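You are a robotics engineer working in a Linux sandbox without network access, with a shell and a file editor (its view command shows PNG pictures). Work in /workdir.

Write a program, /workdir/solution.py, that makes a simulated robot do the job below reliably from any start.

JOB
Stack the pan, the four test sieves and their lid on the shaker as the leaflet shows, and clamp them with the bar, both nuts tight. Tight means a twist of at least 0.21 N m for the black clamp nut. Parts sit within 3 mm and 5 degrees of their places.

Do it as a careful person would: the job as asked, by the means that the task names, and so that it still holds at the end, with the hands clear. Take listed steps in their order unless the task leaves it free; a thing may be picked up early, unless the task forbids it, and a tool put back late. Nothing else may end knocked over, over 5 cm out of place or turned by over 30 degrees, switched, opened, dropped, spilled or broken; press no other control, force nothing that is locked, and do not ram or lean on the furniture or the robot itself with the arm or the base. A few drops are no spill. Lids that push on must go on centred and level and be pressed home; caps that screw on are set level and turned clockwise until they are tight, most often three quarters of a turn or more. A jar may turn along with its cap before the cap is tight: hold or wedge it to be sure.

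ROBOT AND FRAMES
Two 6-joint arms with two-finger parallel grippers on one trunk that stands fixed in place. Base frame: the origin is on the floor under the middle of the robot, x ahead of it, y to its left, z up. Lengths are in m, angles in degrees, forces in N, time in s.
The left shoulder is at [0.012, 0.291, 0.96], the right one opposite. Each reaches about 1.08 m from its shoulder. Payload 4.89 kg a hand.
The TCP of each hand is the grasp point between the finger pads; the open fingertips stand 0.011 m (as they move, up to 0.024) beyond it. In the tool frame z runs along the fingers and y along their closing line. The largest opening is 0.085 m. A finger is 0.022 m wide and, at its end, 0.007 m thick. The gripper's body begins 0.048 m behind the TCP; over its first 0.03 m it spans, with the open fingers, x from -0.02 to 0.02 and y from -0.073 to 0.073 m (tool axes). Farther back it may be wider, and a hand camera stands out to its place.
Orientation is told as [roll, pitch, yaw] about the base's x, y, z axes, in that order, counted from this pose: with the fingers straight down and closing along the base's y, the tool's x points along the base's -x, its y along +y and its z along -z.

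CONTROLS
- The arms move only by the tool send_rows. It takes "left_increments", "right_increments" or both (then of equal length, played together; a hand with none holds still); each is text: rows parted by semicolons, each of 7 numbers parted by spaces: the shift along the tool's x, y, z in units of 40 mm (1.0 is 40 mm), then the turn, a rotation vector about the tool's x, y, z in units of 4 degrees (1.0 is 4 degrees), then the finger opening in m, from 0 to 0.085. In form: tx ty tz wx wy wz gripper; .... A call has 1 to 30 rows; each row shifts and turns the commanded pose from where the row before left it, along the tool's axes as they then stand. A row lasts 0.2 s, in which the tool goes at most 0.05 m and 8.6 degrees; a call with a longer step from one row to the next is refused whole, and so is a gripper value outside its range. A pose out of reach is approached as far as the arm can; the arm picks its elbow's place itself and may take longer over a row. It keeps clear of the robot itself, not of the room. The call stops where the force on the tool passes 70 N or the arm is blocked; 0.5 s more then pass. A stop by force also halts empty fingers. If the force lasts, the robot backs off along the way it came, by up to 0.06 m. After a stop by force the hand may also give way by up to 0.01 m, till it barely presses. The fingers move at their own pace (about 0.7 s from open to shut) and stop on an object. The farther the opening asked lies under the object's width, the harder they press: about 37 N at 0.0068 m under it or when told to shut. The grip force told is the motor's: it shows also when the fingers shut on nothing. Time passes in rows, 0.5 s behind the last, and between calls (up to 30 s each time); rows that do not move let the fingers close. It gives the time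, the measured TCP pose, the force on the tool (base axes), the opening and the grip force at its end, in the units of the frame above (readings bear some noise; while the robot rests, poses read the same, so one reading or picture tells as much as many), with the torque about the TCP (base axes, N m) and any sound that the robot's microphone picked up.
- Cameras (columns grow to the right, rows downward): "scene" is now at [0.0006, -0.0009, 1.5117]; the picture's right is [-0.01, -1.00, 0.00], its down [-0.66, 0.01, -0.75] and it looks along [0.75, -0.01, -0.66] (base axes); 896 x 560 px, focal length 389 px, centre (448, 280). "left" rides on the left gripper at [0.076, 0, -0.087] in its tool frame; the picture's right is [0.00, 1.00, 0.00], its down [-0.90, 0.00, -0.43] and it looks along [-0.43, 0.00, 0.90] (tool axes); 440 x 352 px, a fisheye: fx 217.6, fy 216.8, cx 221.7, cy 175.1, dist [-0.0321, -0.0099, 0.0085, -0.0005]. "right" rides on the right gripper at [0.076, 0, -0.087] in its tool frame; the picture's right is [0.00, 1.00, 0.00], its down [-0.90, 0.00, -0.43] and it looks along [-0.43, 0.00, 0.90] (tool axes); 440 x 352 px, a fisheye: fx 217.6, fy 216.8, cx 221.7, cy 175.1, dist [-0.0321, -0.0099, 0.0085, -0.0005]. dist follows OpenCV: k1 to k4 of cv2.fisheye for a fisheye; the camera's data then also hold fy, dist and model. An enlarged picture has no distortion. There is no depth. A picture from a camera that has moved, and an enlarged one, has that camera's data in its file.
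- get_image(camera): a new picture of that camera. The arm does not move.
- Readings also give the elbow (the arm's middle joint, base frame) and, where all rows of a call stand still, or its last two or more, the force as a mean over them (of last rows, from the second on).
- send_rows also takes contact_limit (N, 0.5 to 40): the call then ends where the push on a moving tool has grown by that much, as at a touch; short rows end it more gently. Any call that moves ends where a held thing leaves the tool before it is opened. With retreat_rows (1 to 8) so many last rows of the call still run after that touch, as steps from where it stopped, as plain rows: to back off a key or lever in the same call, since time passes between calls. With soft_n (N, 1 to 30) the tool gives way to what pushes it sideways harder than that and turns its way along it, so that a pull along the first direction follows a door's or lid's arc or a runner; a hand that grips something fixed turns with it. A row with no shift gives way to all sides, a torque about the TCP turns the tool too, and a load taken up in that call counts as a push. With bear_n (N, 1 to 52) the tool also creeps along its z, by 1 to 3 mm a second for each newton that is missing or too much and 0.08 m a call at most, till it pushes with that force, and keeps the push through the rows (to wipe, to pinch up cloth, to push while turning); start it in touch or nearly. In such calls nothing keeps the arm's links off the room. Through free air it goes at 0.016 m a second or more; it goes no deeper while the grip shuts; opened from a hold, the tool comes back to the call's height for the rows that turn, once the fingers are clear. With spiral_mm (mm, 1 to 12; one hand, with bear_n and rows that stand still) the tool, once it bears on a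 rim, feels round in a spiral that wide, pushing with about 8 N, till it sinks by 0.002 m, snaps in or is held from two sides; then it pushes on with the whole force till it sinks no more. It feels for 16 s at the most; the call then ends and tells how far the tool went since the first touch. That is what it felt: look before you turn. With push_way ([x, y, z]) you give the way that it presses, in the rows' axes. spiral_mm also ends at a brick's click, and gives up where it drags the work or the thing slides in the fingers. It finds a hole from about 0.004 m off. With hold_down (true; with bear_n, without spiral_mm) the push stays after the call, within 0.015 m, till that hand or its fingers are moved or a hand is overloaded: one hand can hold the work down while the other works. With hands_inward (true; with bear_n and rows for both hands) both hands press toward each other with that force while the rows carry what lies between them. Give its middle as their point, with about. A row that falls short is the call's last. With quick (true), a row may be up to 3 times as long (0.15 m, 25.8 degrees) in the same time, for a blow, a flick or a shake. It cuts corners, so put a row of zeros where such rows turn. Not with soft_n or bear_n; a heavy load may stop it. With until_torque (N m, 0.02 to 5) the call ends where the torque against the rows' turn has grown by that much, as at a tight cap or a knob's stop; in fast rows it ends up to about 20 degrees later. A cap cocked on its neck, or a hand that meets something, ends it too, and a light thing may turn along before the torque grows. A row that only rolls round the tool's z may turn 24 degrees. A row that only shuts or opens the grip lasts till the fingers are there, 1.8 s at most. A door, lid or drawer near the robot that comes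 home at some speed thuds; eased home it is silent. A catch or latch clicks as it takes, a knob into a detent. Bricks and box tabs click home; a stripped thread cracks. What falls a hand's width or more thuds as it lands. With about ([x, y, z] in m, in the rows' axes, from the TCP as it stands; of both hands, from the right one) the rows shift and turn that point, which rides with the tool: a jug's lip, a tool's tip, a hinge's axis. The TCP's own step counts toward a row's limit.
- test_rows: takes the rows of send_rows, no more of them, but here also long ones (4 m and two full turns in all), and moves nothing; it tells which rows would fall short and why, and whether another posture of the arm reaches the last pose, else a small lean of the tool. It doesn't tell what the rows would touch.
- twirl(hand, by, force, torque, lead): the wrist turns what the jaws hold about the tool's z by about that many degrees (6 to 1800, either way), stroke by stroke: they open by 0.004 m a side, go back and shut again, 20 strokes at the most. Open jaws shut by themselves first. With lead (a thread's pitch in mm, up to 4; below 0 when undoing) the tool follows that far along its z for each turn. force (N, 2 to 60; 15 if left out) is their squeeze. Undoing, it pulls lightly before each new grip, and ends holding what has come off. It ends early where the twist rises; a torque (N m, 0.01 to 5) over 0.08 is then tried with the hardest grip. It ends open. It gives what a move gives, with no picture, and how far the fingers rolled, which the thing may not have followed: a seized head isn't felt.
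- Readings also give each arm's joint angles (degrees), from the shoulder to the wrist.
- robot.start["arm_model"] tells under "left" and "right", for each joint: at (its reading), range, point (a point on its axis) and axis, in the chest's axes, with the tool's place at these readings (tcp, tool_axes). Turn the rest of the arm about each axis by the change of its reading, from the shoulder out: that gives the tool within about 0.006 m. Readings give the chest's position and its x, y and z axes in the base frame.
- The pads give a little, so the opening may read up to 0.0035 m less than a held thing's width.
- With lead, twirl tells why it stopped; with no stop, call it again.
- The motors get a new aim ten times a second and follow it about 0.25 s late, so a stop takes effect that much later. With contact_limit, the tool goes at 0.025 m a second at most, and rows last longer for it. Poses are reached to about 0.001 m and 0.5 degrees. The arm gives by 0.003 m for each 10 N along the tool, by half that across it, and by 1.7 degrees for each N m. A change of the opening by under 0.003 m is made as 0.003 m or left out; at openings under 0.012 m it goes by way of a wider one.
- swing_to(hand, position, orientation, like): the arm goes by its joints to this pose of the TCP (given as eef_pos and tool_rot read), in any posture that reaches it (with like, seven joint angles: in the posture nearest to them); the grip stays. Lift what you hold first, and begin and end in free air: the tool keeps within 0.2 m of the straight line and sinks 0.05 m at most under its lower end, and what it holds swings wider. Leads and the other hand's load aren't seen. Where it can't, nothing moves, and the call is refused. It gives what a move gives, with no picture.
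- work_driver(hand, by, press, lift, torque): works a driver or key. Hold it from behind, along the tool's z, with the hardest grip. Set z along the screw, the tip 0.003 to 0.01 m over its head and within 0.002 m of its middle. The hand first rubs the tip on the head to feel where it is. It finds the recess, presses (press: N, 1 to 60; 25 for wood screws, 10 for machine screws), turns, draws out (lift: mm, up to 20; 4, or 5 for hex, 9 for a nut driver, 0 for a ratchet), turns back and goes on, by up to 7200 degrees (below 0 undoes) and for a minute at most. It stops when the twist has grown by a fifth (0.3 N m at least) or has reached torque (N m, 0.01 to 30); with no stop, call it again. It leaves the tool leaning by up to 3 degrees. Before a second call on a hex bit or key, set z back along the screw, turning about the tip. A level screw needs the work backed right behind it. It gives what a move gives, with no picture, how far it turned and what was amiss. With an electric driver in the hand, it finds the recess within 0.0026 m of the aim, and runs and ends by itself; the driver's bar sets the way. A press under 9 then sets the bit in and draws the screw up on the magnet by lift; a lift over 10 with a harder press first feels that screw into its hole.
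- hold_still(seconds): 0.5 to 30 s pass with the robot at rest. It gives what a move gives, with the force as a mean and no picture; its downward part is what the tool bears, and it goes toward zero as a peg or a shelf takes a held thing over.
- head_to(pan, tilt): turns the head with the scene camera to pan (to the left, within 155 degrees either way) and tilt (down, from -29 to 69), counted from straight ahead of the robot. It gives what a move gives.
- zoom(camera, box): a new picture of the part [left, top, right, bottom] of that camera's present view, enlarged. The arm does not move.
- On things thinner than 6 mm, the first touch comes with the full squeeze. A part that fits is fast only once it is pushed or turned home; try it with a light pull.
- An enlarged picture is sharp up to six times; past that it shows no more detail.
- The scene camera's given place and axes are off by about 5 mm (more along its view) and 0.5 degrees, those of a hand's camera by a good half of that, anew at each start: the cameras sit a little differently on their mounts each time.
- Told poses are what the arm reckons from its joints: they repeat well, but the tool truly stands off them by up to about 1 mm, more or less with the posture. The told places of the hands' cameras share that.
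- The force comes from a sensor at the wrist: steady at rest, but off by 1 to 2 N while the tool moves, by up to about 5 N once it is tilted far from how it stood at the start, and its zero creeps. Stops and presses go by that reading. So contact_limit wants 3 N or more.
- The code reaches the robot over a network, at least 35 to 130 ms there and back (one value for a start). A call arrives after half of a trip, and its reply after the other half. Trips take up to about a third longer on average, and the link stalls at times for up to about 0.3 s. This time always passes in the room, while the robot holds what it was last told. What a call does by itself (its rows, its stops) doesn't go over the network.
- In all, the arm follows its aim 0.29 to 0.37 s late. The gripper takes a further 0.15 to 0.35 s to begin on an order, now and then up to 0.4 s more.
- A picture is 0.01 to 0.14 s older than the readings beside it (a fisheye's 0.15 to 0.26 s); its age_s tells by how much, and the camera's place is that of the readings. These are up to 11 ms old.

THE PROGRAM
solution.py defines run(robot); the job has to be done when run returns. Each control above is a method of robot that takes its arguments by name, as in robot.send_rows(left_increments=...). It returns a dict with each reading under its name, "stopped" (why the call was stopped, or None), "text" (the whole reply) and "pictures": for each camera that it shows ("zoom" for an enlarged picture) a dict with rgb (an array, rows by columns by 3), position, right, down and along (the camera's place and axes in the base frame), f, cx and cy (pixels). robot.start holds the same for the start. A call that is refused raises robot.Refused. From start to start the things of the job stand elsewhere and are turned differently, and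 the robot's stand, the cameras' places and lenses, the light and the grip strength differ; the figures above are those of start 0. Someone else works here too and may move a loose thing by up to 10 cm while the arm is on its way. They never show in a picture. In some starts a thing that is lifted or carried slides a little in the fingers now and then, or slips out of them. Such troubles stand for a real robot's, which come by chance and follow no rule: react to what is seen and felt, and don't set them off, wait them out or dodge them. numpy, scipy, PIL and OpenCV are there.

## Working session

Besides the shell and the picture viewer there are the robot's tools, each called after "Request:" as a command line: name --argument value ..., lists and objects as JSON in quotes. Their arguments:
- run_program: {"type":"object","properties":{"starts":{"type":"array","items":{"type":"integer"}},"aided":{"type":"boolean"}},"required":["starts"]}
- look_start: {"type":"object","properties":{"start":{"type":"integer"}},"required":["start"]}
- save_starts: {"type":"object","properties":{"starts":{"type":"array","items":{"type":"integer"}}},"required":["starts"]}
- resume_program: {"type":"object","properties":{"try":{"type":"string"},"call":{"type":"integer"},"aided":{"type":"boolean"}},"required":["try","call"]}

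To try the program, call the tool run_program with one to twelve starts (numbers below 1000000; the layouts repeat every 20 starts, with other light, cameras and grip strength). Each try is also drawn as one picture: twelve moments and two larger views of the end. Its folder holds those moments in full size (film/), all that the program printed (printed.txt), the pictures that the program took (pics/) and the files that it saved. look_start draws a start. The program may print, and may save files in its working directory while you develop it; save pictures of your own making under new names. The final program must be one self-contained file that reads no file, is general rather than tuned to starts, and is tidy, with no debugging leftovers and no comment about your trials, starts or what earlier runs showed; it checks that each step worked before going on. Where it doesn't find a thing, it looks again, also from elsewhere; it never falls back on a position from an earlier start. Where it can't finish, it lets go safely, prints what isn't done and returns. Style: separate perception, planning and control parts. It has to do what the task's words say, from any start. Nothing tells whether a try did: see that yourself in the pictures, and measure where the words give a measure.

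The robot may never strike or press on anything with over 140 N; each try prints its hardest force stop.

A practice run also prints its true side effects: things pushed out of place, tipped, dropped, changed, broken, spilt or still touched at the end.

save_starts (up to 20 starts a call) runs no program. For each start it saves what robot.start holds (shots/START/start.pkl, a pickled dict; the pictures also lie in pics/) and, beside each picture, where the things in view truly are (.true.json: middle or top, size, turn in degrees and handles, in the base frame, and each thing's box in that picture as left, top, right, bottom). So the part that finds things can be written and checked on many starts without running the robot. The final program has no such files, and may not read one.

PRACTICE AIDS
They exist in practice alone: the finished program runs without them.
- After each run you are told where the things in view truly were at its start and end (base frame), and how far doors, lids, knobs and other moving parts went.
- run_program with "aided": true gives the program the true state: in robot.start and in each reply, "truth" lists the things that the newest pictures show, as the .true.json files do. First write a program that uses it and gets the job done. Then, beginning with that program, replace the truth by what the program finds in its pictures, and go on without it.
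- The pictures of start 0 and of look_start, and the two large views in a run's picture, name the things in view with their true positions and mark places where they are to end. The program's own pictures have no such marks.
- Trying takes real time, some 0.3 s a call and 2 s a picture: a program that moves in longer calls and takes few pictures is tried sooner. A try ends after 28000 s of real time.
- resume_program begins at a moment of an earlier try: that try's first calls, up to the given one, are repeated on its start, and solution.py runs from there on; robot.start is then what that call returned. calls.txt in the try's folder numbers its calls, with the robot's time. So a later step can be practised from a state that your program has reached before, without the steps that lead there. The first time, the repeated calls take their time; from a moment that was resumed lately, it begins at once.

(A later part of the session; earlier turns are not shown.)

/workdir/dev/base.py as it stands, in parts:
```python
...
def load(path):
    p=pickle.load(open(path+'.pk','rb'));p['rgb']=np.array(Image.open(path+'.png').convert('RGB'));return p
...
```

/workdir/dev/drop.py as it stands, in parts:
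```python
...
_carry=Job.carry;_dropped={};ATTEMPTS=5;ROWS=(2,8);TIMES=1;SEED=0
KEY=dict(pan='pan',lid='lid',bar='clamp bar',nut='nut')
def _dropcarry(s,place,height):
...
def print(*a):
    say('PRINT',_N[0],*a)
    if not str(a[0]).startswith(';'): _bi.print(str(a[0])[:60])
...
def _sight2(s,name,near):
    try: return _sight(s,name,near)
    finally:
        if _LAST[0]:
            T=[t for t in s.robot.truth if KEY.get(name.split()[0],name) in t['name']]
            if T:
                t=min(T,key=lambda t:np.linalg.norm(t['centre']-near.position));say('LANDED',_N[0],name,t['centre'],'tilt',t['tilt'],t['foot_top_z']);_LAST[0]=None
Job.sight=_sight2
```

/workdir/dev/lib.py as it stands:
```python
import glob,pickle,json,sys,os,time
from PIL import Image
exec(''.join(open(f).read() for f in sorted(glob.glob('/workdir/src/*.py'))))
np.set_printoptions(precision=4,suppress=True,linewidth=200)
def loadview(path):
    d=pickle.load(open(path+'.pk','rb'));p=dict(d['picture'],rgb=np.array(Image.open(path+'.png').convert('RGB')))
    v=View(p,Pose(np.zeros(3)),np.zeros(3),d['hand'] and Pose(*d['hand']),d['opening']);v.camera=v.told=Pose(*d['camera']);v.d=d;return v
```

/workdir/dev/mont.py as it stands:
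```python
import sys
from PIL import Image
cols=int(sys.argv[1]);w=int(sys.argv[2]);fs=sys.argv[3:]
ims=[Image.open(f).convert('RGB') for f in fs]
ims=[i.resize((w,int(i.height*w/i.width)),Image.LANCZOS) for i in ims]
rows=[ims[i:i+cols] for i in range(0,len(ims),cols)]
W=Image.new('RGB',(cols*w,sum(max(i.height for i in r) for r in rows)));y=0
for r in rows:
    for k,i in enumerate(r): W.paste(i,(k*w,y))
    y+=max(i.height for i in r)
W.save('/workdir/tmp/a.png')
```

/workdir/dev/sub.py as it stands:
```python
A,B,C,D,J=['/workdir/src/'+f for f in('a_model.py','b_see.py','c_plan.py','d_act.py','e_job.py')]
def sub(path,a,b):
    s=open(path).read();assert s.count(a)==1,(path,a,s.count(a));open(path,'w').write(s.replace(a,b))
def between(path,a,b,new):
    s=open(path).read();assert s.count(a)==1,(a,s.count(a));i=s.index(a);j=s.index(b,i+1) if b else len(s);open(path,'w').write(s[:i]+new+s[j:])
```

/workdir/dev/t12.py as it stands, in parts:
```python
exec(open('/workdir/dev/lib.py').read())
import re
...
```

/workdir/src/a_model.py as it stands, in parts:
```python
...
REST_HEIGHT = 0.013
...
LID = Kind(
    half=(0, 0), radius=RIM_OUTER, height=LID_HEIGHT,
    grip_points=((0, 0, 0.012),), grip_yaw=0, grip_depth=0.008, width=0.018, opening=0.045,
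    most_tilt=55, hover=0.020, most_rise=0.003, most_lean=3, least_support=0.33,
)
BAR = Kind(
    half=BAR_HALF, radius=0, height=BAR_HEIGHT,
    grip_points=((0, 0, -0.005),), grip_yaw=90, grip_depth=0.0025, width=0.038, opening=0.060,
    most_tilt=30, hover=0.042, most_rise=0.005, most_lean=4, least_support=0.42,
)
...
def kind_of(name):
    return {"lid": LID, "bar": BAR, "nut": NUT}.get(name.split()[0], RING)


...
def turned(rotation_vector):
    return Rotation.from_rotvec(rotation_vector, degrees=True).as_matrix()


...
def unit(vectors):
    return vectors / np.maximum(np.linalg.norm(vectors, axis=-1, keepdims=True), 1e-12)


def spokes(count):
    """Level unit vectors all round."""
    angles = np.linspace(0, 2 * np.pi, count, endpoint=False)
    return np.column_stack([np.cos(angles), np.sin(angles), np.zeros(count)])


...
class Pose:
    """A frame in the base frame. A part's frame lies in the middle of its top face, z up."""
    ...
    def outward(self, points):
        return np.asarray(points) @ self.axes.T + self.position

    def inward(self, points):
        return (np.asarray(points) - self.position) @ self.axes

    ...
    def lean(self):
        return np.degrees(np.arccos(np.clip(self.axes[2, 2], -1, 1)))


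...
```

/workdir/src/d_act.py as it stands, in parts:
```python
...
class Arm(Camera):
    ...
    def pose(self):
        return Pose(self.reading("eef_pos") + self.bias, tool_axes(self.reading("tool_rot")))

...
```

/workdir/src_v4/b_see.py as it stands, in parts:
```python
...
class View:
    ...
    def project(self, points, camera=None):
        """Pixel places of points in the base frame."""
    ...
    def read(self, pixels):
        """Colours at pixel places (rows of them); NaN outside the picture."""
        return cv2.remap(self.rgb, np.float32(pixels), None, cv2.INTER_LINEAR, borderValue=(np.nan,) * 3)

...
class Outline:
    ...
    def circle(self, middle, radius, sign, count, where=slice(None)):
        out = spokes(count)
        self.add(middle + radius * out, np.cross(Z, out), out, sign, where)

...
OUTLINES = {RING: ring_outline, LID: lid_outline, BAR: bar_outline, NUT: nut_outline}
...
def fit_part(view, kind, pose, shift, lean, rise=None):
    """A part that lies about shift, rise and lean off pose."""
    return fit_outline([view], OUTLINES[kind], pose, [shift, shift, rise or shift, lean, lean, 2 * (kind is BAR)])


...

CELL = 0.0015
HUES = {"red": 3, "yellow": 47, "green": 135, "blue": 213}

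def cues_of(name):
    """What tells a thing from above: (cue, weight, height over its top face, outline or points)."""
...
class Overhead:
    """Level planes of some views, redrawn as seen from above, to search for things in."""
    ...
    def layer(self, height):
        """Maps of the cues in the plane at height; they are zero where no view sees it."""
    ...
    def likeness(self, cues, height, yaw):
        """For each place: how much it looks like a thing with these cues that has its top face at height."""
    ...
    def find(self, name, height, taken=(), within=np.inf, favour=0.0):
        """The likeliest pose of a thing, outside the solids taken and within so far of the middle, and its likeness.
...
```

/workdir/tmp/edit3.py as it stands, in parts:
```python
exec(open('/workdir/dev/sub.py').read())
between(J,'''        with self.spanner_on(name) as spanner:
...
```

```bash
cd /workdir
python3 dev/mont.py 3 480 runs/036_start100/v046_find0.png runs/036_start101/v058_find0.png runs/036_start102/v099_find0.png runs/036_start103/v087_find0.png runs/036_start104/v084_find0.png runs/036_start105/v181_find0.png; grep -A12 "DROP.* pan" runs/036_start102/log.txt | grep -v aim | cut -c1-170; cat dev/stats.py | head -30
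```

```text
DROP 40 pan 2 [ 0.6914 -0.1619  0.854 ]
PRINT 40 ; trying again
 #41 94.8 send l n2  [0.7067, -0.1179, 0.8599] [0.0, 5.2, 82.0] F [-0.6, 0.2, -0.1] T [-0.04, -0.1, 0.02] w 0.0 33.9 heard: thud
 #42 96.3 send l n1  [0.7067, -0.1179, 0.8598] [0.0, 5.2, 82.0] F [-0.8, 0.8, -0.2] T [-0.12, -0.13, 0.03] w 0.024 0.1 
 #43 98.3 send l n6  [0.7069, -0.1179, 0.9051] [0.0, 5.2, 82.0] F [-0.3, 0.1, -0.3] T [-0.03, -0.04, 0.02] w 0.024 0.1 
 #44 104.2 send l n26  [0.4982, 0.5785, 1.1234] [0.3, 0.2, 0.1] F [-0.5, 0.7, 0.1] T [-0.1, -0.08, 0.01] w 0.024 0.0 
 #45 108.8 send r n19  [0.692, -0.1538, 0.9516] [0.1, -5.1, 22.8] F [-0.2, -0.4, 0.0] T [0.07, -0.05, 0.0] w 0.0852 0.0 
  find 46 pan [ 0.7024 -0.1655  0.7721] -0 like 0.98
import re,sys,glob,collections,numpy as np
S=collections.defaultdict(list)
for pat in sys.argv[1:]:
  for f in sorted(glob.glob(f'/workdir/runs/{pat}*/log.txt')):
    step=''
    for l in open(f):
        if l.startswith('=='): step=l.split()[1]
        m=re.match(r'  find \d+ (\w+).*like (.*)',l)
        if m: S['like %s %s'%('head' if step in('survey','find_shaker') else 'hand',m.group(1))].append(float(m.group(2)))
        m=re.match(r'  fit \d+ (\w+).*sup ([\d.]+)',l)
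        if m: S['sup '+m.group(1)].append(float(m.group(2)))
        m=re.match(r'SEAT \d+ (\w+).*\[(.*)\] lean ([\d.]+) True',l)
        if m:
            k=m.group(1) if m.group(1) in('lid','bar','nut','pan') else 'sieve';v=np.array(m.group(2).split(),float)
            S['seat z '+k].append(v[2]);S['seat lean '+k].append(float(m.group(3)))
for k in sorted(S): v=np.sort(S[k]);print('%-18s n%-3d'%(k,len(v)),v[:3],np.median(v).round(2),v[-2:])Traceback (most recent call last):
  File "/workdir/dev/mont.py", line 4, in <module>
    ims=[Image.open(f).convert('RGB') for f in fs]
         ~~~~~~~~~~^^^
    fp = builtins.open(filename, "rb")
FileNotFoundError: [Errno 2] No such file or directory: 'runs/036_start100/v046_find0.png'
```

View /workdir/tmp/a.png

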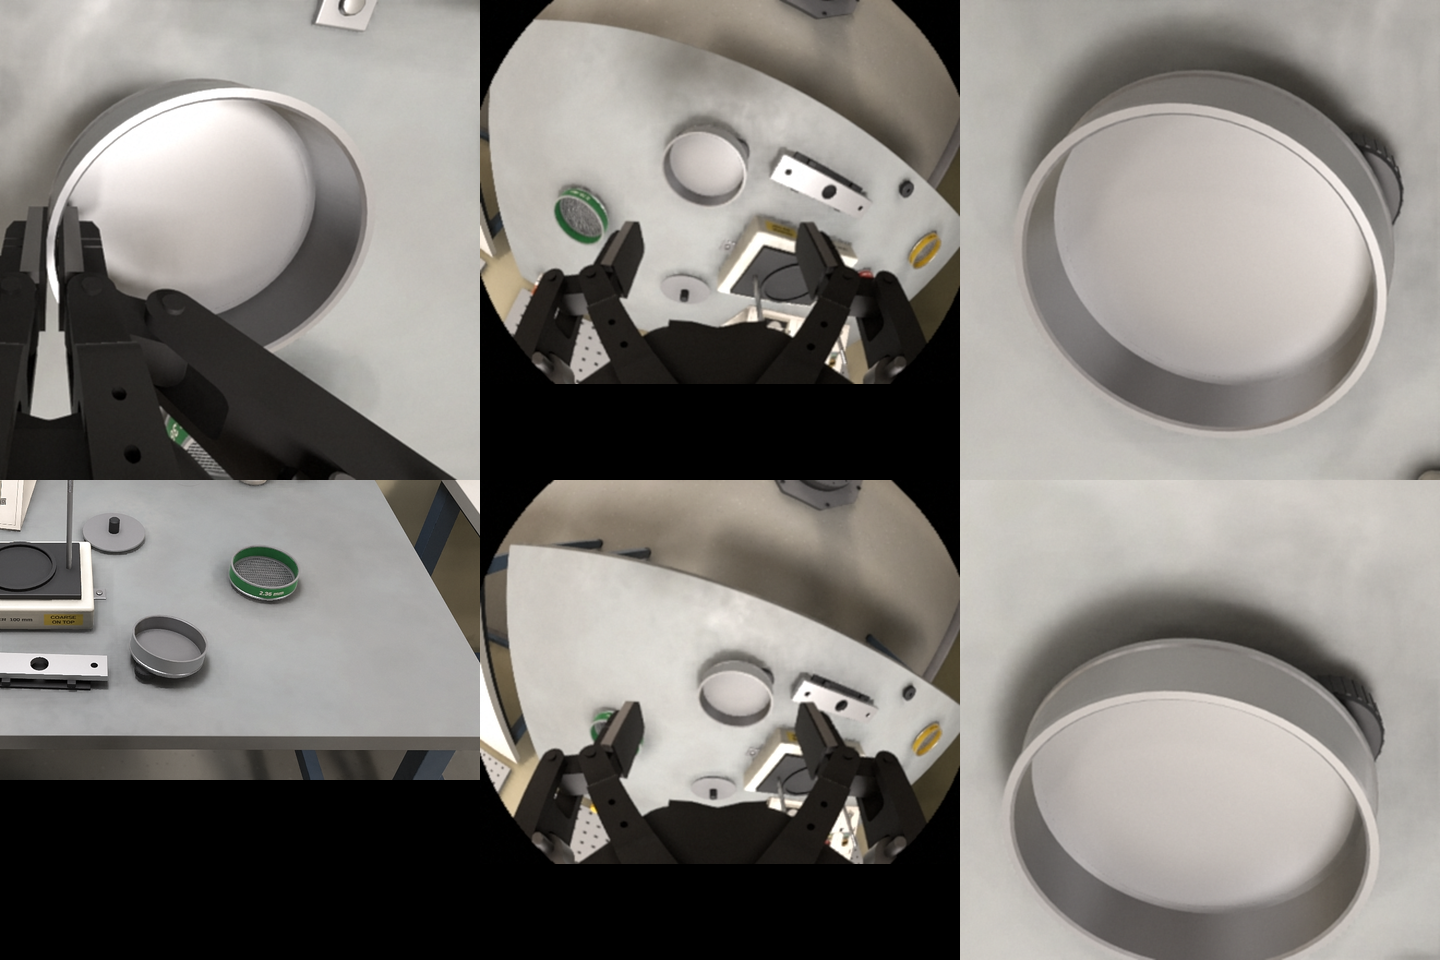

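```bash
cd /workdir; ls runs/036_start100 | tr '\n' ' ' | cut -c1-900; echo; grep -n "find\|LANDED\|  fit" runs/036_start100/log.txt | sed -n 12,40p | cut -c1-150; python3 dev/stats.py 026 028 029
```

```text
calls.txt film film.png leaflet.pk leaflet.png log.txt pics printed.txt solution.py state_006.pk state_024.pk state_029.pk v006_find0.pk v006_find0.png v006_find1.pk v006_find1.png v008_find0.pk v008_find0.png v015_sha0.pk v015_sha0.png v015_sha1.pk v015_sha1.png v015_sha2.pk v015_sha2.png v015_sha3.pk v015_sha3.png v024_sha0.pk v024_sha0.png v024_sha1.pk v024_sha1.png v024_sha2.pk v024_sha2.png v024_sha3.pk v024_sha3.png v028_find0.pk v028_find0.png v028_find1.pk v028_find1.png v031_sha0.pk v031_sha0.png v033_find0.pk v033_find0.png v034_rin0.pk v034_rin0.png v039_rin0.pk v039_rin0.png v045_find0.pk v045_find0.png v046_rin0.pk v046_rin0.png v050_find0.pk v050_find0.png v050_find1.pk v050_find1.png v052_find0.pk v052_find0.png v054_find0.pk v054_find0.png v057_find0.pk v057_find0.png v059_find0.pk v059_find0.png v062_find0.pk v062_find0.png v064_find0.pk v064_find0.png v067_find0.pk v067

38:  find 28 pan [ 0.811  -0.176   0.7716] -0 like 0.95
39:  find 28 nut left [0.793  0.259  0.7566] -0 like 1.08
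40:  find 28 nut right [ 0.655  -0.092   0.7566] -0 like 1.08
45:  fit 31 sha at [0.8737 0.0488 0.7927] d [-0.6  0.5  0.6] [0. 0. 0.] lean 0.0 sup 0.70 
48:  find 33 pan [ 0.81   -0.174   0.7716] -0 like 0.93
49:  fit 34 rin at [ 0.8114 -0.1753  0.7729] d [ 1.4 -1.3  1.3] [0. 0. 0.] lean 0.0 sup 0.79 err [-0.6 -1.3  0.9] tilt 0
70:  find 45 pan [ 0.7905 -0.0618  0.7716] -0 like 0.81
71:  fit 46 rin at [ 0.7906 -0.0616  0.7719] d [0.1 0.2 0.3] [0. 0. 0.] lean 0.0 sup 0.35 err [ 14.6   3.4 -61.1] tilt 36
72:LANDED 46 pan [0.776, -0.065, 0.781] tilt 36 [0.728, 0.833]
75:  find 50 bar [0.694  0.055  0.7626] -18 like 0.98
76:  find 50 blue [0.9325 0.4345 0.7716] -0 like 1.40
77:  find 50 green [ 0.8455 -0.3395  0.7716] -0 like 1.41
78:  find 50 yellow [0.6895 0.2965 0.7716] -0 like 1.55
79:  find 50 red [0.919  0.2995 0.7716] -0 like 1.51
80:  find 50 lid [ 0.994  -0.17    0.7496] -0 like 1.00
81:  find 50 pan [ 0.7675 -0.068   0.7716] -0 like 0.59
82:  find 50 nut left [0.793  0.259  0.7566] -0 like 1.08
83:  find 50 nut right [ 0.655  -0.092   0.7566] -0 like 1.07
86:  find 52 pan [ 0.75   -0.084   0.7716] -0 like 0.45
89:  find 54 pan [ 0.7705 -0.069   0.7716] -0 like 0.24
94:  find 57 pan [0.6435 0.144  0.7716] -0 like 0.23
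97:  find 59 pan [0.9985 0.063  0.7716] -0 like 0.23
102:  find 62 pan [ 0.6435 -0.535   0.7716] -0 like 0.28
105:  find 64 pan [ 1.105  -0.6355  0.7716] -0 like 0.22
110:  find 67 pan [0.645  0.6235 0.7716] -0 like 0.26
113:  find 69 pan [0.847  0.4    0.7716] -0 like 0.16
121:  find 73 pan [ 0.8835 -0.1045  0.7716] -0 like 0.35
124:  find 77 bar [0.694  0.055  0.7626] -18 like 0.98
125:  find 77 blue [0.9325 0.4345 0.7716] -0 like 1.40
like hand bar      n25  [1.04 1.08 1.1 ] 1.15 [1.26 1.33]
like hand blue     n24  [0.9  0.91 0.92] 1.0 [1.04 1.07]
like hand green    n28  [0.84 0.85 0.86] 0.88 [0.94 1.25]
like hand lid      n27  [0.97 0.97 0.97] 1.01 [1.13 1.17]
like hand nut      n50  [1.01 1.13 1.17] 1.26 [1.36 1.38]
like hand pan      n27  [0.34 0.69 0.78] 0.84 [0.96 0.99]
like hand red      n25  [0.95 0.96 0.96] 1.0 [1.08 1.14]
like hand shaker   n23  [0.64 0.64 0.65] 0.69 [0.74 0.75]
like hand yellow   n30  [0.99 1.02 1.02] 1.11 [1.3  1.56]
like head bar      n23  [0.89 0.9  0.91] 1.05 [1.12 1.14]
like head blue     n23  [1.34 1.34 1.35] 1.37 [1.44 1.45]
like head green    n23  [1.34 1.35 1.35] 1.4 [1.43 1.44]
like head lid      n23  [0.86 0.86 0.88] 0.98 [1.02 1.03]
like head nut      n46  [0.92 1.05 1.06] 1.08 [1.1 1.1]
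like head pan      n23  [0.84 0.84 0.89] 0.92 [0.98 0.98]
like head red      n23  [1.49 1.5  1.5 ] 1.54 [1.56 1.57]
like head shaker   n23  [0.98 0.99 1.01] 1.07 [1.08 1.08]
like head yellow   n23  [1.52 1.54 1.54] 1.58 [1.61 1.63]
seat lean bar      n46  [0.1 0.2 0.2] 1.3 [3.2 3.4]
seat lean lid      n46  [0.  0.1 0.1] 0.3 [1.1 1.2]
seat lean nut      n92  [0. 0. 0.] 0.35 [0.8 0.9]
seat lean pan      n46  [0.  0.  0.1] 0.2 [0.4 0.4]
seat lean sieve    n184 [0. 0. 0.] 0.1 [0.4 1. ]
seat z bar         n46  [-1.9 -0.8 -0.7] 0.3 [2.5 3.3]
seat z lid         n46  [-2.6 -2.3 -2. ] -0.9 [-0.2 -0.1]
seat z nut         n92  [-0.5 -0.4 -0.4] 0.5 [1.2 1.3]
seat z pan         n46  [-0.4 -0.2 -0.1] 0.35 [0.8 1. ]
seat z sieve       n184 [-0.5 -0.4 -0.3] 0.2 [0.7 0.8]
sup bar            n48  [0.59 0.6  0.63] 0.76 [0.84 0.84]
sup lid            n50  [0.43 0.49 0.49] 0.62 [0.75 0.77]
sup nut            n131 [0.57 0.59 0.59] 0.68 [0.74 0.79]
sup rin            n371 [0.64 0.64 0.7 ] 0.84 [0.91 0.92]
sup rod            n72  [0.54 0.54 0.55] 0.62 [0.71 0.73]
sup sha            n71  [0.71 0.71 0.72] 0.76 [0.84 0.86]
```

```bash
cd /workdir; cat > dev/cases.py <<'E'
# wide hand views (with truth) of parts, after a landing: (run, view, name)
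import glob,re,pickle
def cases(pat,per=3):
    out=[]
    for f in sorted(glob.glob(f'/workdir/runs/{pat}/log.txt')):
        d=f[:-8];L=open(f).read().split('\n');left=0;name=None
        for l in L:
            m=re.match(r'DROP \d+ (.*?) \d \[',l)
            if m: name,left=m.group(1),per
            if l.startswith('== '): left=0
            m=re.match(r'  find (\d+) (.*?) \[',l)
            if m and left and m.group(2)==name and not glob.glob(d+'/v%03d_find1.png'%int(m.group(1))):
                out.append((d,'v%03d_find0'%int(m.group(1)),name));left-=1
    return out
E
python3 - <<'E'
import sys,os;sys.path.insert(0,'dev')
from cases import cases
C=cases('036_*',1);print([(c[0][-3:],c[1],c[2]) for c in C])
os.system('python3 dev/mont.py 4 400 '+' '.join(f'{d}/{v}.png' for d,v,n in C))
E
```

```text
[('100', 'v045_find0', 'pan'), ('101', 'v057_find0', 'pan'), ('102', 'v046_find0', 'pan'), ('102', 'v098_find0', 'blue'), ('103', 'v046_find0', 'pan'), ('103', 'v086_find0', 'blue'), ('104', 'v046_find0', 'pan'), ('104', 'v083_find0', 'blue'), ('105', 'v046_find0', 'pan'), ('105', 'v100_find0', 'blue'), ('105', 'v137_find0', 'green'), ('105', 'v180_find0', 'yellow')]
```

View /workdir/tmp/a.png

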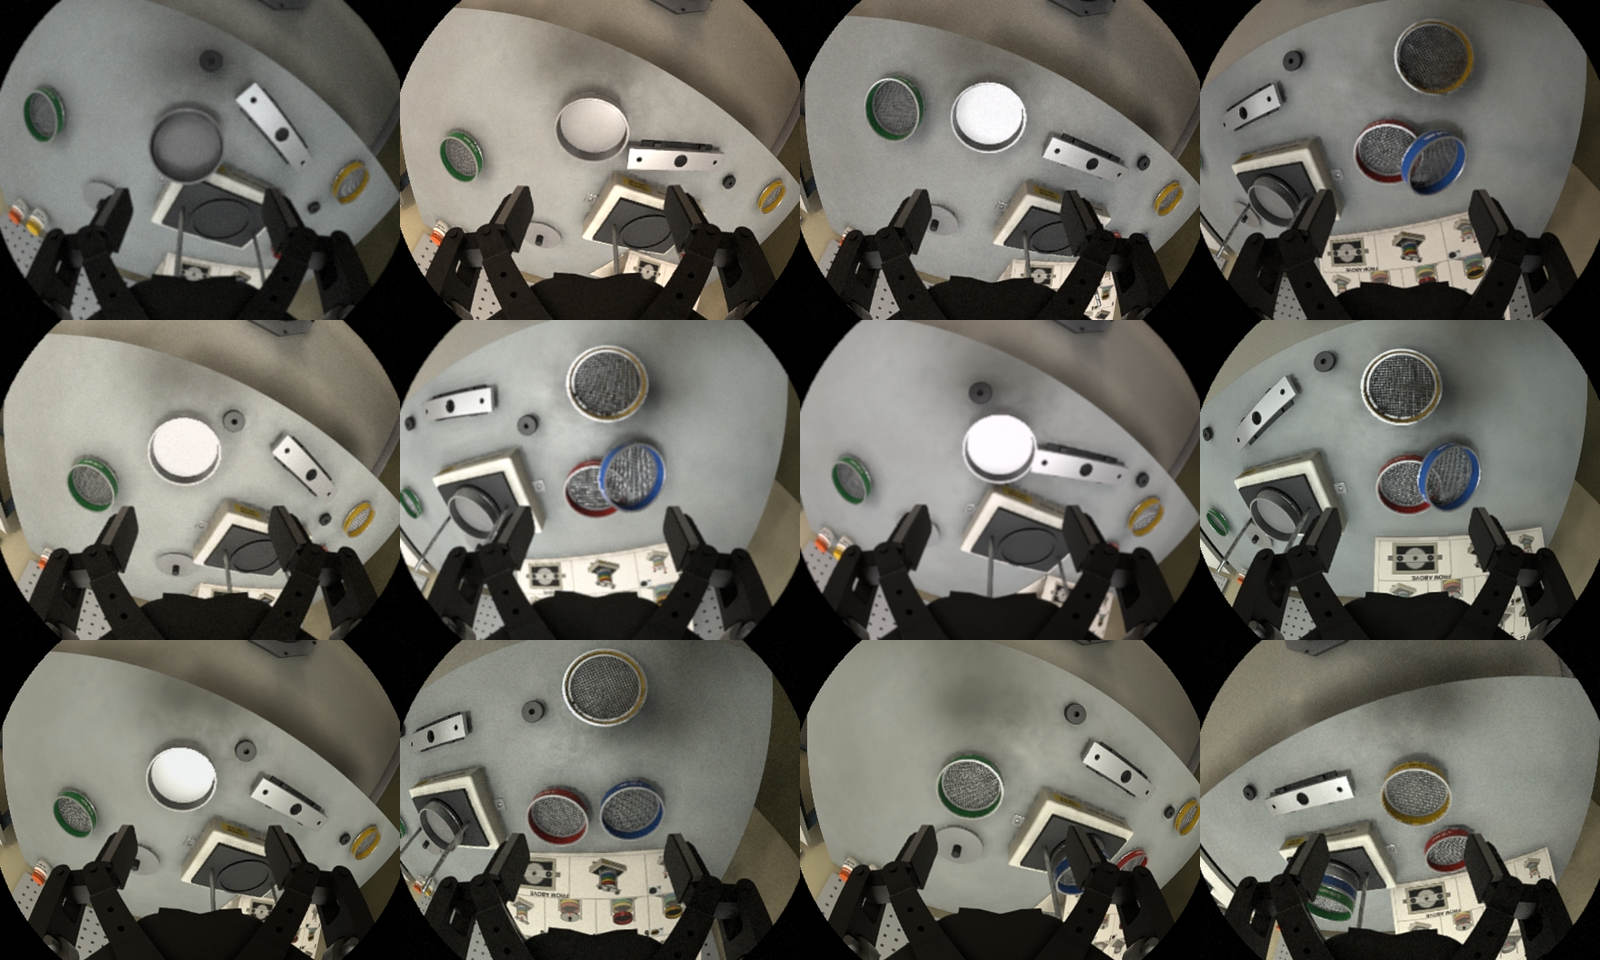

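```bash
cd /workdir; cat >> src/b_see.py <<'E'

    def likeness_of(self, cues, height, positions, axes, blur):
        """For each of many poses: how much the first view, drawn on the plane at height, looks like a thing with these cues."""
        eye, total = self.views[0].camera.position, 0

        def pixels(points):
            rays = np.float32((positions - eye)[:, None] + points @ axes.transpose(0, 2, 1))
            flat = rays[..., :2] * (np.float32(height - eye[2]) / rays[..., 2:]) + np.float32(eye - self.grid[0, 0])[:2]
            return flat / np.float32(CELL)

        def read(image, places):
            return cv2.remap(cv2.GaussianBlur(np.float32(image.T), (0, 0), blur), places, None, cv2.INTER_LINEAR)

        for cue, weight, rise, shape in cues:
            image, table = self.layer(height)[cue], shape.table[::5] if cue == "edge" else shape[::3]
            places = pixels(table[:, :3] + rise * Z)
            if cue == "edge":
                x, y = np.moveaxis(unit(pixels(table[:, :3] + rise * Z + 0.001 * table[:, 3:6]) - places), -1, 0)
                values = (y**2 - x**2) * read(image.real, places) - 2 * x * y * read(image.imag, places)
            else:
                values = read(image, places)
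            total = total + weight * values.mean(1)
        return total

    def find_leaning(self, name, height):
        """The likeliest pose of a part that may lean or lie on other things, and its likeness.

        Lying flat, it would have its top face at height. Random poses are tried, and the best are varied ever less.
        """
        kind, cues, random = kind_of(name), cues_of(name), np.random.default_rng(0)
        eye, middle = self.views[0].camera.position, self.grid.mean((0, 1))
        states = random.normal(size=(30000, 6)) * [0.06, 0.06, 0.02, 18, 18, 90 * (kind is BAR)]
        for blur in (3, 3, 2, 2, 1.5, 1, 1, 0.6, 0.4, 0.3):
            axes = turned(states[:, 3:] * [1, 1, 0]) @ turned(states[:, 3:] * Z)
            slopes = np.abs(axes[:, 2])
            reach_down = slopes @ [*kind.half, kind.height] + kind.radius * np.hypot(slopes[:, 0], slopes[:, 1])
            heights = height - kind.height - 0.002 + reach_down + np.abs(states[:, 2])
            rays = middle + states[:, :3] * [1, 1, 0] + height * Z - eye
            positions = eye + rays * ((heights - eye[2]) / rays[:, 2])[:, None]
            scores = self.likeness_of(cues, height, positions, axes, blur)
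            order = np.argsort(-scores)[: int(100 * blur)]
            steps = blur * np.array([0.001, 0.001, 0.003, 2, 2, 1.5 * (kind is BAR)])
            states = np.vstack([states[order], states[random.choice(order, 6000)] + steps * random.normal(size=(6000, 6))])
        return Pose(positions[order[0]], axes[order[0]]), scores[order[0]]
E
cat > dev/lean.py <<'E'
exec(open('/workdir/dev/lib.py').read());sys.path.insert(0,'/workdir/dev')
from cases import cases
KEY=dict(bar='clamp bar',nut='nut')
ims=[]
for d,vn,name in cases(sys.argv[1],int(sys.argv[2])):
    v=loadview(f'{d}/{vn}');k=kind_of(name)
    T=[t for t in v.d['truth'] if KEY.get(name.split()[0],name) in t['name']]
    h=.74+k.height+REST_HEIGHT*(k is BAR);c=v.camera;mid=c.position+c.axes[:,2]*(h-c.position[2])/c.axes[2,2]
    if not T: continue
    t=min(T,key=lambda t:np.linalg.norm(t['centre']-mid))
    if len(sys.argv)>3 and t['tilt']==0 and abs(t['foot_top_z'][0]-(h-k.height))<.002: continue
    o=Overhead([v],mid[:2],(.22,.22));t0=time.time();p,l=o.find_leaning(name,h);t0=time.time()-t0
    f,lf=o.find(name,h)
    up=.007 if k is LID else -k.height/2
    print(d[-7:],vn[:4],name,'true tilt',t['tilt'],'off %.0f'%(1000*np.linalg.norm((t['centre']-mid)[:2])),'| lean %.0f like %.2f (flat %.2f) err'%(p.lean,l,lf),np.round((p.outward(up*Z)-t['centre'])*1000),'%.1fs'%t0)
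    im=cv2.resize(v.picture['rgb'],None,fx=3,fy=3,interpolation=cv2.INTER_CUBIC)
    px=v.project(p.outward(OUTLINES[k](p.inward(c.position)).table[::2,:3]))*3+1
    for q in px: cv2.circle(im,tuple(int(round(x)) for x in q),1,(255,0,255),-1)
    m=(v.project(np.array(t['centre']))*3).astype(int);im=cv2.copyMakeBorder(im,200,200,200,200,0)[m[1]:m[1]+400,m[0]:m[0]+400]
    if im.shape[:2]==(400,400): ims.append(cv2.putText(im.copy(),d[-3:]+vn[:4],(5,20),0,.7,(0,255,0),2))
ims=ims[:24]
while len(ims)%6: ims.append(0*ims[0])
Image.fromarray(np.vstack([np.hstack(ims[i:i+6]) for i in range(0,len(ims),6)])).resize((1500,250*len(ims)//6),Image.LANCZOS).save('/workdir/tmp/a.png')
E
python3 dev/lean.py '036_*' 2
```

```text
tart100 v045 pan true tilt 36 off 30 | lean 15 like 0.97 (flat 0.82) err [ 0. -3. -8.] 0.7s
tart100 v052 pan true tilt 36 off 150 | lean 55 like 0.61 (flat 0.52) err [-34. -23.  23.] 0.6s
tart101 v057 pan true tilt 9 off 51 | lean 63 like 1.08 (flat 0.85) err [-41. 101.  29.] 0.6s
tart101 v064 pan true tilt 9 off 30 | lean 9 like 0.96 (flat 0.76) err [-1.  1. -1.] 0.6s
tart102 v046 pan true tilt 0 off 67 | lean 6 like 0.99 (flat 0.99) err [-4.  0.  6.] 0.6s
tart102 v052 pan true tilt 0 off 53 | lean 4 like 0.63 (flat 0.63) err [-2. -1.  2.] 0.6s
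tart102 v098 blue true tilt 25 off 49 | lean 22 like 1.42 (flat 0.93) err [ 3. -0. -2.] 0.6s
tart102 v105 blue true tilt 25 off 129 | lean 27 like 1.35 (flat 1.01) err [-0. -3.  2.] 0.6s
tart103 v046 pan true tilt 0 off 48 | lean 4 like 0.97 (flat 0.96) err [-5. -1.  3.] 0.6s
tart103 v052 pan true tilt 0 off 49 | lean 2 like 0.74 (flat 0.75) err [-2.  3. -0.] 0.6s
tart103 v086 blue true tilt 26 off 48 | lean 27 like 1.30 (flat 1.00) err [-3. -2.  1.] 0.5s
tart103 v093 blue true tilt 26 off 27 | lean 22 like 1.13 (flat 0.79) err [ 0. -3. -2.] 0.6s
tart104 v046 pan true tilt 0 off 44 | lean 4 like 1.02 (flat 0.98) err [-5. -2.  1.] 0.7s
tart104 v052 pan true tilt 0 off 51 | lean 2 like 0.70 (flat 0.65) err [-1. -1. -0.] 0.6s
tart104 v083 blue true tilt 25 off 76 | lean 23 like 1.33 (flat 1.04) err [-1.  0. -1.] 0.6s
tart104 v090 blue true tilt 25 off 143 | lean 27 like 1.43 (flat 1.04) err [-1. -5.  1.] 0.6s
tart105 v046 pan true tilt 0 off 42 | lean 4 like 1.01 (flat 1.01) err [-6. -1.  4.] 0.6s
tart105 v052 pan true tilt 0 off 58 | lean 2 like 0.70 (flat 0.66) err [-3. -1. -0.] 0.6s
tart105 v100 blue true tilt 0 off 61 | lean 1 like 1.22 (flat 1.16) err [-3. -2. -1.] 0.6s
tart105 v105 blue true tilt 0 off 59 | lean 0 like 0.81 (flat 0.81) err [-2. -0. -2.] 0.6s
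tart105 v137 green true tilt 0 off 51 | lean 3 like 1.08 (flat 1.04) err [-3.  0.  1.] 0.7s
tart105 v142 green true tilt 0 off 53 | lean 0 like 0.65 (flat 0.64) err [-1.  1. -2.] 0.8s
tart105 v180 yellow true tilt 8 off 22 | lean 5 like 1.49 (flat 1.36) err [-2. -0. -4.] 0.6s
tart105 v187 yellow true tilt 8 off 9 | lean 6 like 1.51 (flat 1.38) err [-2. -0. -4.] 0.5s
```

View /workdir/tmp/a.png

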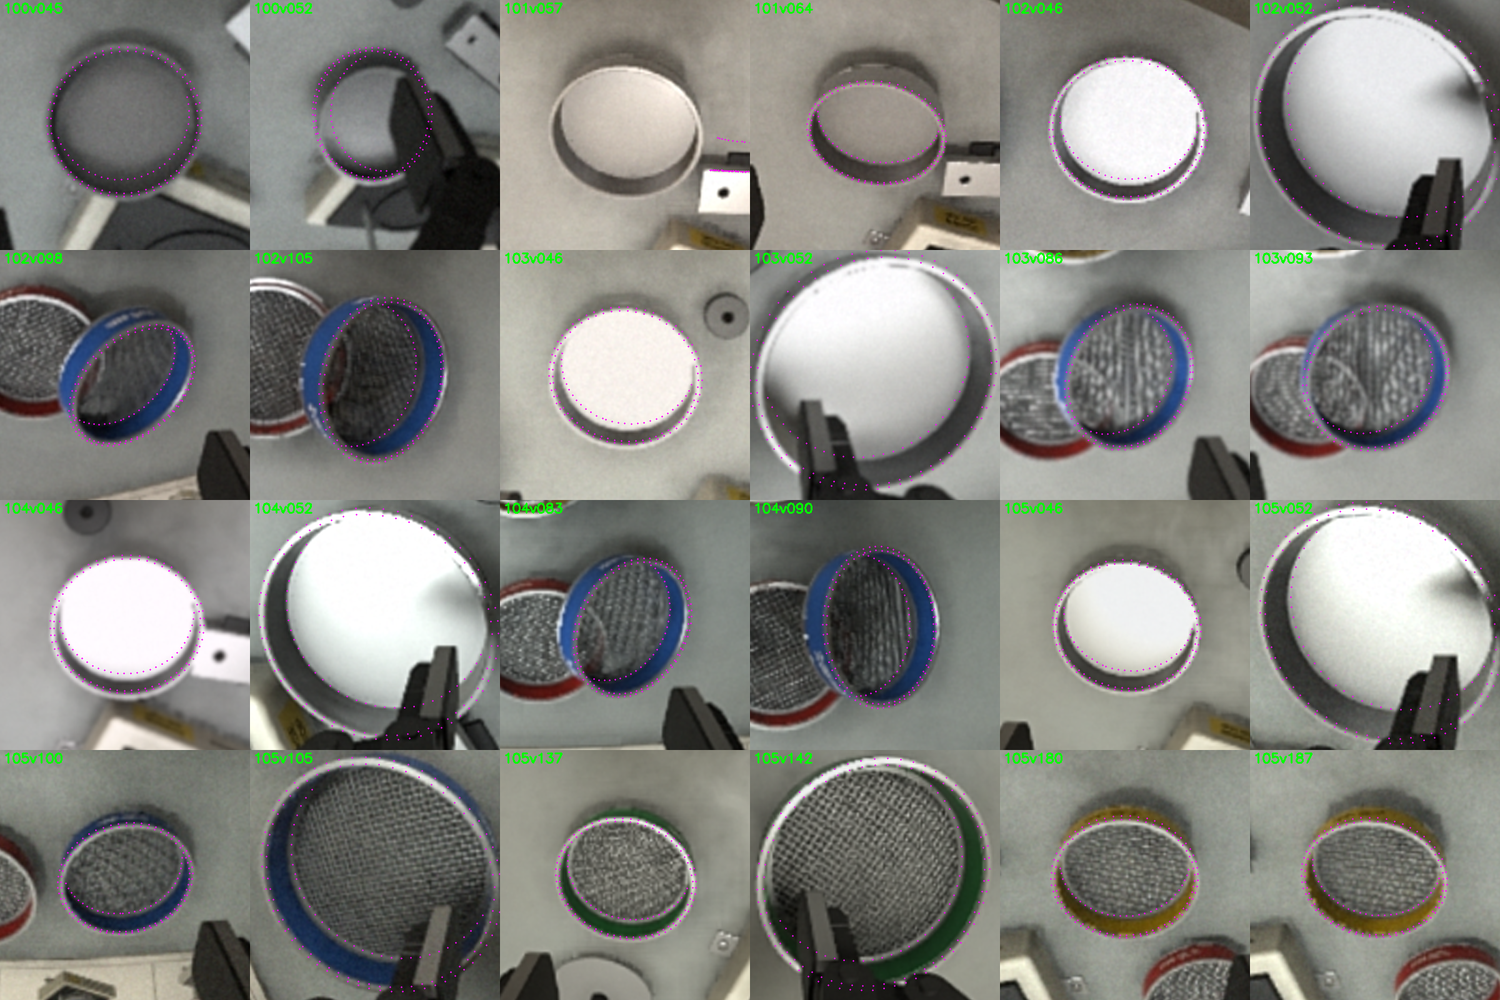

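```bash
cd /workdir; python3 - <<'E'
exec(open('dev/sub.py').read())
sub(B,'''            scores = self.likeness_of(cues, height, positions, axes, blur)
''','''            scores = self.likeness_of(cues, height, positions, axes, blur) - (np.sum(axes[:, :, 2] * unit(rays), 1) > -0.42)
''')
sub(B,'''CELL = 0.0015
''','''def fit_leaning_part(view, kind, pose):
    """A part whose lean is only roughly known."""
    leans = np.vstack([0 * Z, 11 * spokes(6), 22 * spokes(12)])
    fits = [fit_part(view, kind, Pose(pose.position, turned(lean) @ pose.axes), 0.004, 4) for lean in leans]
    return fit_part(view, kind, max(fits, key=lambda fit: fit.support).pose, 0.002, 2)


CELL = 0.0015
''')
s=open('dev/lean.py').read()
s=s.replace("    im=cv2.resize(","""    z=glob.glob(f'{d}/v{int(vn[1:4])+1:03d}_[rlbn]*0.pk')
    if z:
        zv=loadview(z[0][:-3]);t0=time.time();r=fit_leaning_part(zv,k,p);t0=time.time()-t0;ff=fit_part(zv,k,f,.0025,0,.001)
        print('      zoom lean %.1f sup %.2f (flat %.2f) err'%(r.pose.lean,r.support,ff.support),np.round((r.pose.outward(up*Z)-t['centre'])*1000,1),'%.1fs'%t0)
    im=cv2.resize(""")
open('dev/lean.py','w').write(s)
E
python3 dev/lean.py '036_*' 2
```

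```text
tart100 v045 pan true tilt 36 off 30 | lean 15 like 0.97 (flat 0.82) err [ 0. -3. -8.] 0.6s
      zoom lean 36.3 sup 0.72 (flat 0.34) err [-2.1 -2.   1.1] 2.6s
tart100 v052 pan true tilt 36 off 150 | lean 55 like 0.61 (flat 0.52) err [-34. -23.  23.] 0.8s
tart101 v057 pan true tilt 9 off 51 | lean 9 like 0.97 (flat 0.85) err [-1.  0. -1.] 0.6s
      zoom lean 8.5 sup 0.88 (flat 0.40) err [0.9 1.  0.3] 2.0s
tart101 v064 pan true tilt 9 off 30 | lean 9 like 0.96 (flat 0.76) err [-1.  1. -1.] 0.7s
      zoom lean 8.6 sup 0.77 (flat 0.24) err [0.5 1.1 0.4] 2.2s
tart102 v046 pan true tilt 0 off 67 | lean 6 like 0.99 (flat 0.99) err [-4.  0.  6.] 0.6s
      zoom lean 0.2 sup 0.91 (flat 0.90) err [0.  1.  1.3] 2.1s
tart102 v052 pan true tilt 0 off 53 | lean 6 like 0.63 (flat 0.63) err [-3. -1.  3.] 0.6s
      zoom lean 0.1 sup 0.85 (flat 0.85) err [0.1 1.1 0.7] 2.3s
tart102 v098 blue true tilt 25 off 49 | lean 22 like 1.41 (flat 0.93) err [ 3.  0. -2.] 0.6s
      zoom lean 25.1 sup 0.66 (flat 0.34) err [-0.4  0.8  1.4] 2.3s
tart102 v105 blue true tilt 25 off 129 | lean 27 like 1.35 (flat 1.01) err [-0. -3.  2.] 0.6s
      zoom lean 25.1 sup 0.73 (flat 0.43) err [0.3 0.6 1.1] 2.5s
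tart103 v046 pan true tilt 0 off 48 | lean 4 like 0.97 (flat 0.96) err [-5. -1.  3.] 0.8s
      zoom lean 0.3 sup 0.92 (flat 0.90) err [ 0.3 -0.5 -0.4] 2.3s
tart103 v052 pan true tilt 0 off 49 | lean 1 like 0.75 (flat 0.75) err [-2.  3. -1.] 0.6s
      zoom lean 0.2 sup 0.81 (flat 0.80) err [ 0.6  0.3 -0.2] 1.6s
tart103 v086 blue true tilt 26 off 48 | lean 27 like 1.30 (flat 1.00) err [-3. -2.  1.] 0.6s
      zoom lean 25.7 sup 0.62 (flat 0.33) err [-0.  -0.6  0.4] 2.0s
tart103 v093 blue true tilt 26 off 27 | lean 22 like 1.13 (flat 0.79) err [ 0. -3. -2.] 0.6s
      zoom lean 25.4 sup 0.66 (flat 0.36) err [-0.2 -0.2  0.4] 2.0s
tart104 v046 pan true tilt 0 off 44 | lean 5 like 1.02 (flat 0.98) err [-5. -2.  3.] 0.6s
      zoom lean 0.5 sup 0.86 (flat 0.84) err [-1.1  0.1  0.3] 2.0s
tart104 v052 pan true tilt 0 off 51 | lean 2 like 0.70 (flat 0.65) err [-1. -1. -0.] 0.6s
      zoom lean 0.1 sup 0.90 (flat 0.90) err [-0.7 -0.3  0.1] 1.6s
tart104 v083 blue true tilt 25 off 76 | lean 23 like 1.33 (flat 1.04) err [-1.  0. -2.] 0.7s
      zoom lean 25.6 sup 0.73 (flat 0.35) err [-1.4 -0.8  0.3] 2.3s
tart104 v090 blue true tilt 25 off 143 | lean 27 like 1.43 (flat 1.04) err [-1. -5.  1.] 0.6s
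      zoom lean 25.7 sup 0.70 (flat 0.37) err [-0.6 -0.9  0.1] 2.2s
tart105 v046 pan true tilt 0 off 42 | lean 4 like 1.01 (flat 1.01) err [-6. -1.  4.] 0.6s
      zoom lean 0.1 sup 0.93 (flat 0.93) err [-1.6  0.1  0.8] 1.9s
tart105 v052 pan true tilt 0 off 58 | lean 1 like 0.70 (flat 0.66) err [-2. -1. -1.] 0.6s
      zoom lean 0.0 sup 0.89 (flat 0.88) err [-1.3 -0.2  0.2] 1.7s
tart105 v100 blue true tilt 0 off 61 | lean 1 like 1.22 (flat 1.16) err [-4. -2. -1.] 0.6s
      zoom lean 0.1 sup 0.82 (flat 0.81) err [-2.  -0.1  0.9] 2.0s
tart105 v105 blue true tilt 0 off 59 | lean 0 like 0.81 (flat 0.81) err [-2. -0. -2.] 0.6s
      zoom lean 0.2 sup 0.83 (flat 0.82) err [-1.8 -0.2  0.6] 1.7s
tart105 v137 green true tilt 0 off 51 | lean 3 like 1.08 (flat 1.04) err [-3.  0.  1.] 0.7s
      zoom lean 0.0 sup 0.86 (flat 0.86) err [-1.2  0.2  0.7] 1.9s
tart105 v142 green true tilt 0 off 53 | lean 0 like 0.65 (flat 0.64) err [-1.  1. -2.] 0.6s
      zoom lean 0.1 sup 0.85 (flat 0.85) err [-0.6  0.8  0.2] 1.7s
tart105 v180 yellow true tilt 8 off 22 | lean 4 like 1.49 (flat 1.36) err [-1. -1. -5.] 0.6s
      zoom lean 8.5 sup 0.86 (flat 0.49) err [-1.8  0.3  0.6] 2.1s
tart105 v187 yellow true tilt 8 off 9 | lean 6 like 1.51 (flat 1.38) err [-2. -0. -4.] 0.6s
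      zoom lean 8.5 sup 0.83 (flat 0.50) err [-2.1  0.1  0.5] 2.3s
```

```bash
cd /workdir; cat > dev/false.py <<'E'
exec(open('/workdir/dev/lib.py').read())
import collections
KEY=dict(bar='clamp bar',nut='nut');R=collections.defaultdict(list)
fs=[f[:-3] for p in sys.argv[1].split(',') for f in sorted(glob.glob(f'/workdir/runs/{p}/v*_find0.pk')) if not os.path.exists(f[:-4]+'1.pk')]
fs=[f for f in fs if (lambda d:d['hand'] and d['opening']>.08 and d['truth'])(pickle.load(open(f+'.pk','rb')))]
print(len(fs));fs=fs[::max(1,len(fs)//int(sys.argv[2]))]
for f in fs:
    v=loadview(f)
    for name in('pan','green','lid','bar','nut left'):
        k=kind_of(name);h=.74+k.height;c=v.camera;mid=c.position+c.axes[:,2]*(h-c.position[2])/c.axes[2,2]
        p,l=Overhead([v],mid[:2],(.22,.22)).find_leaning(name,h)
        up=.007 if k is LID else -k.height/2
        t=min(v.d['truth'],key=lambda t:np.linalg.norm(t['centre']-p.outward(up*Z)));d=np.linalg.norm(t['centre']-p.outward(up*Z))
        ok=KEY.get(name.split()[0],name) in t['name'] and d<.02
        R[name,ok].append((round(float(l),2),t['name'][:9] if d<.06 else '-',int(p.lean),f[-17:-6]))
for k in sorted(R): s=sorted(R[k]);print(k,len(s),'median',s[len(s)//2][0],s[:4] if k[1] else s[::-1][:8])
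E
time python3 dev/false.py '036_*' 60
```

```text
191
('bar', False) 54 median 0.45 [(0.69, '-', 30, 'art104/v118'), (0.68, '-', 35, 'art104/v090'), (0.68, '-', 32, 'art104/v186'), (0.68, '-', 31, 'art104/v152'), (0.68, '-', 31, 'art103/v162'), (0.68, '-', 30, 'art105/v137'), (0.67, '-', 32, 'art101/v100'), (0.65, '-', 26, 'art105/v224')]
('bar', np.True_) 10 median 1.11 [(0.55, 'clamp bar', 2, 'art101/v134'), (0.84, 'clamp bar', 2, 'art105/v046'), (1.02, 'clamp bar', 1, 'art101/v057'), (1.07, 'clamp bar', 1, 'art103/v008')]
('green', False) 43 median 0.47 [(0.56, 'steel cat', 1, 'art103/v117'), (0.55, 'steel cat', 3, 'art105/v046'), (0.53, 'steel cat', 19, 'art102/v161'), (0.53, 'steel cat', 9, 'art101/v057'), (0.52, 'yellow te', 13, 'art103/v195'), (0.52, 'yellow te', 11, 'art103/v093'), (0.52, 'steel cat', 14, 'art102/v127'), (0.5, 'blue test', 35, 'art102/v110')]
('green', np.True_) 21 median 0.89 [(0.44, 'green tes', 2, 'art103/v148'), (0.52, 'green tes', 5, 'art103/v108'), (0.52, 'green tes', 6, 'art102/v150'), (0.54, 'green tes', 5, 'art103/v172')]
('lid', False) 57 median 0.72 [(0.86, 'blue test', 55, 'art103/v093'), (0.83, '-', 5, 'art101/v100'), (0.82, 'blue test', 21, 'art103/v101'), (0.82, '-', 18, 'art104/v090'), (0.82, '-', 16, 'art104/v186'), (0.8, '-', 19, 'art104/v118'), (0.8, '-', 18, 'art104/v152'), (0.8, '-', 16, 'art103/v195')]
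('lid', np.True_) 7 median 0.87 [(0.8, 'sieve lid', 0, 'art103/v117'), (0.84, 'sieve lid', 0, 'art105/v137'), (0.85, 'sieve lid', 1, 'art101/v070'), (0.87, 'sieve lid', 0, 'art100/v054')]
('nut left', False) 48 median 0.88 [(1.06, 'sieve lid', 59, 'art101/v070'), (1.04, 'sieve lid', 65, 'art103/v130'), (1.03, '-', 3, 'art104/v090'), (1.03, '-', 2, 'art104/v118'), (1.0, '-', 2, 'art104/v152'), (1.0, '-', 1, 'art101/v100'), (0.98, '-', 2, 'art104/v186'), (0.96, 'sieve lid', 61, 'art100/v054')]
('nut left', np.True_) 16 median 1.15 [(0.87, 'black cla', 14, 'art102/v140'), (0.93, 'black cla', 11, 'art101/v144'), (0.99, 'black cla', 27, 'art103/v093'), (1.02, 'black cla', 20, 'art103/v195')]
('pan', False) 58 median 0.77 [(0.96, 'green tes', 7, 'art101/v154'), (0.95, 'yellow te', 11, 'art103/v093'), (0.95, 'yellow te', 7, 'art103/v195'), (0.9, 'yellow te', 13, 'art102/v140'), (0.9, 'blue test', 21, 'art101/v085'), (0.89, 'blue test', 8, 'art100/v091'), (0.89, 'blue test', 6, 'art100/v069'), (0.88, 'yellow te', 15, 'art103/v205')]
('pan', np.True_) 6 median 0.97 [(0.87, 'steel cat', 17, 'art101/v134'), (0.96, 'steel cat', 14, 'art102/v127'), (0.97, 'steel cat', 8, 'art101/v057'), (0.97, 'steel cat', 19, 'art102/v161')]
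real	3m2.548s
user	3m1.207s
sys	0m13.802s
```

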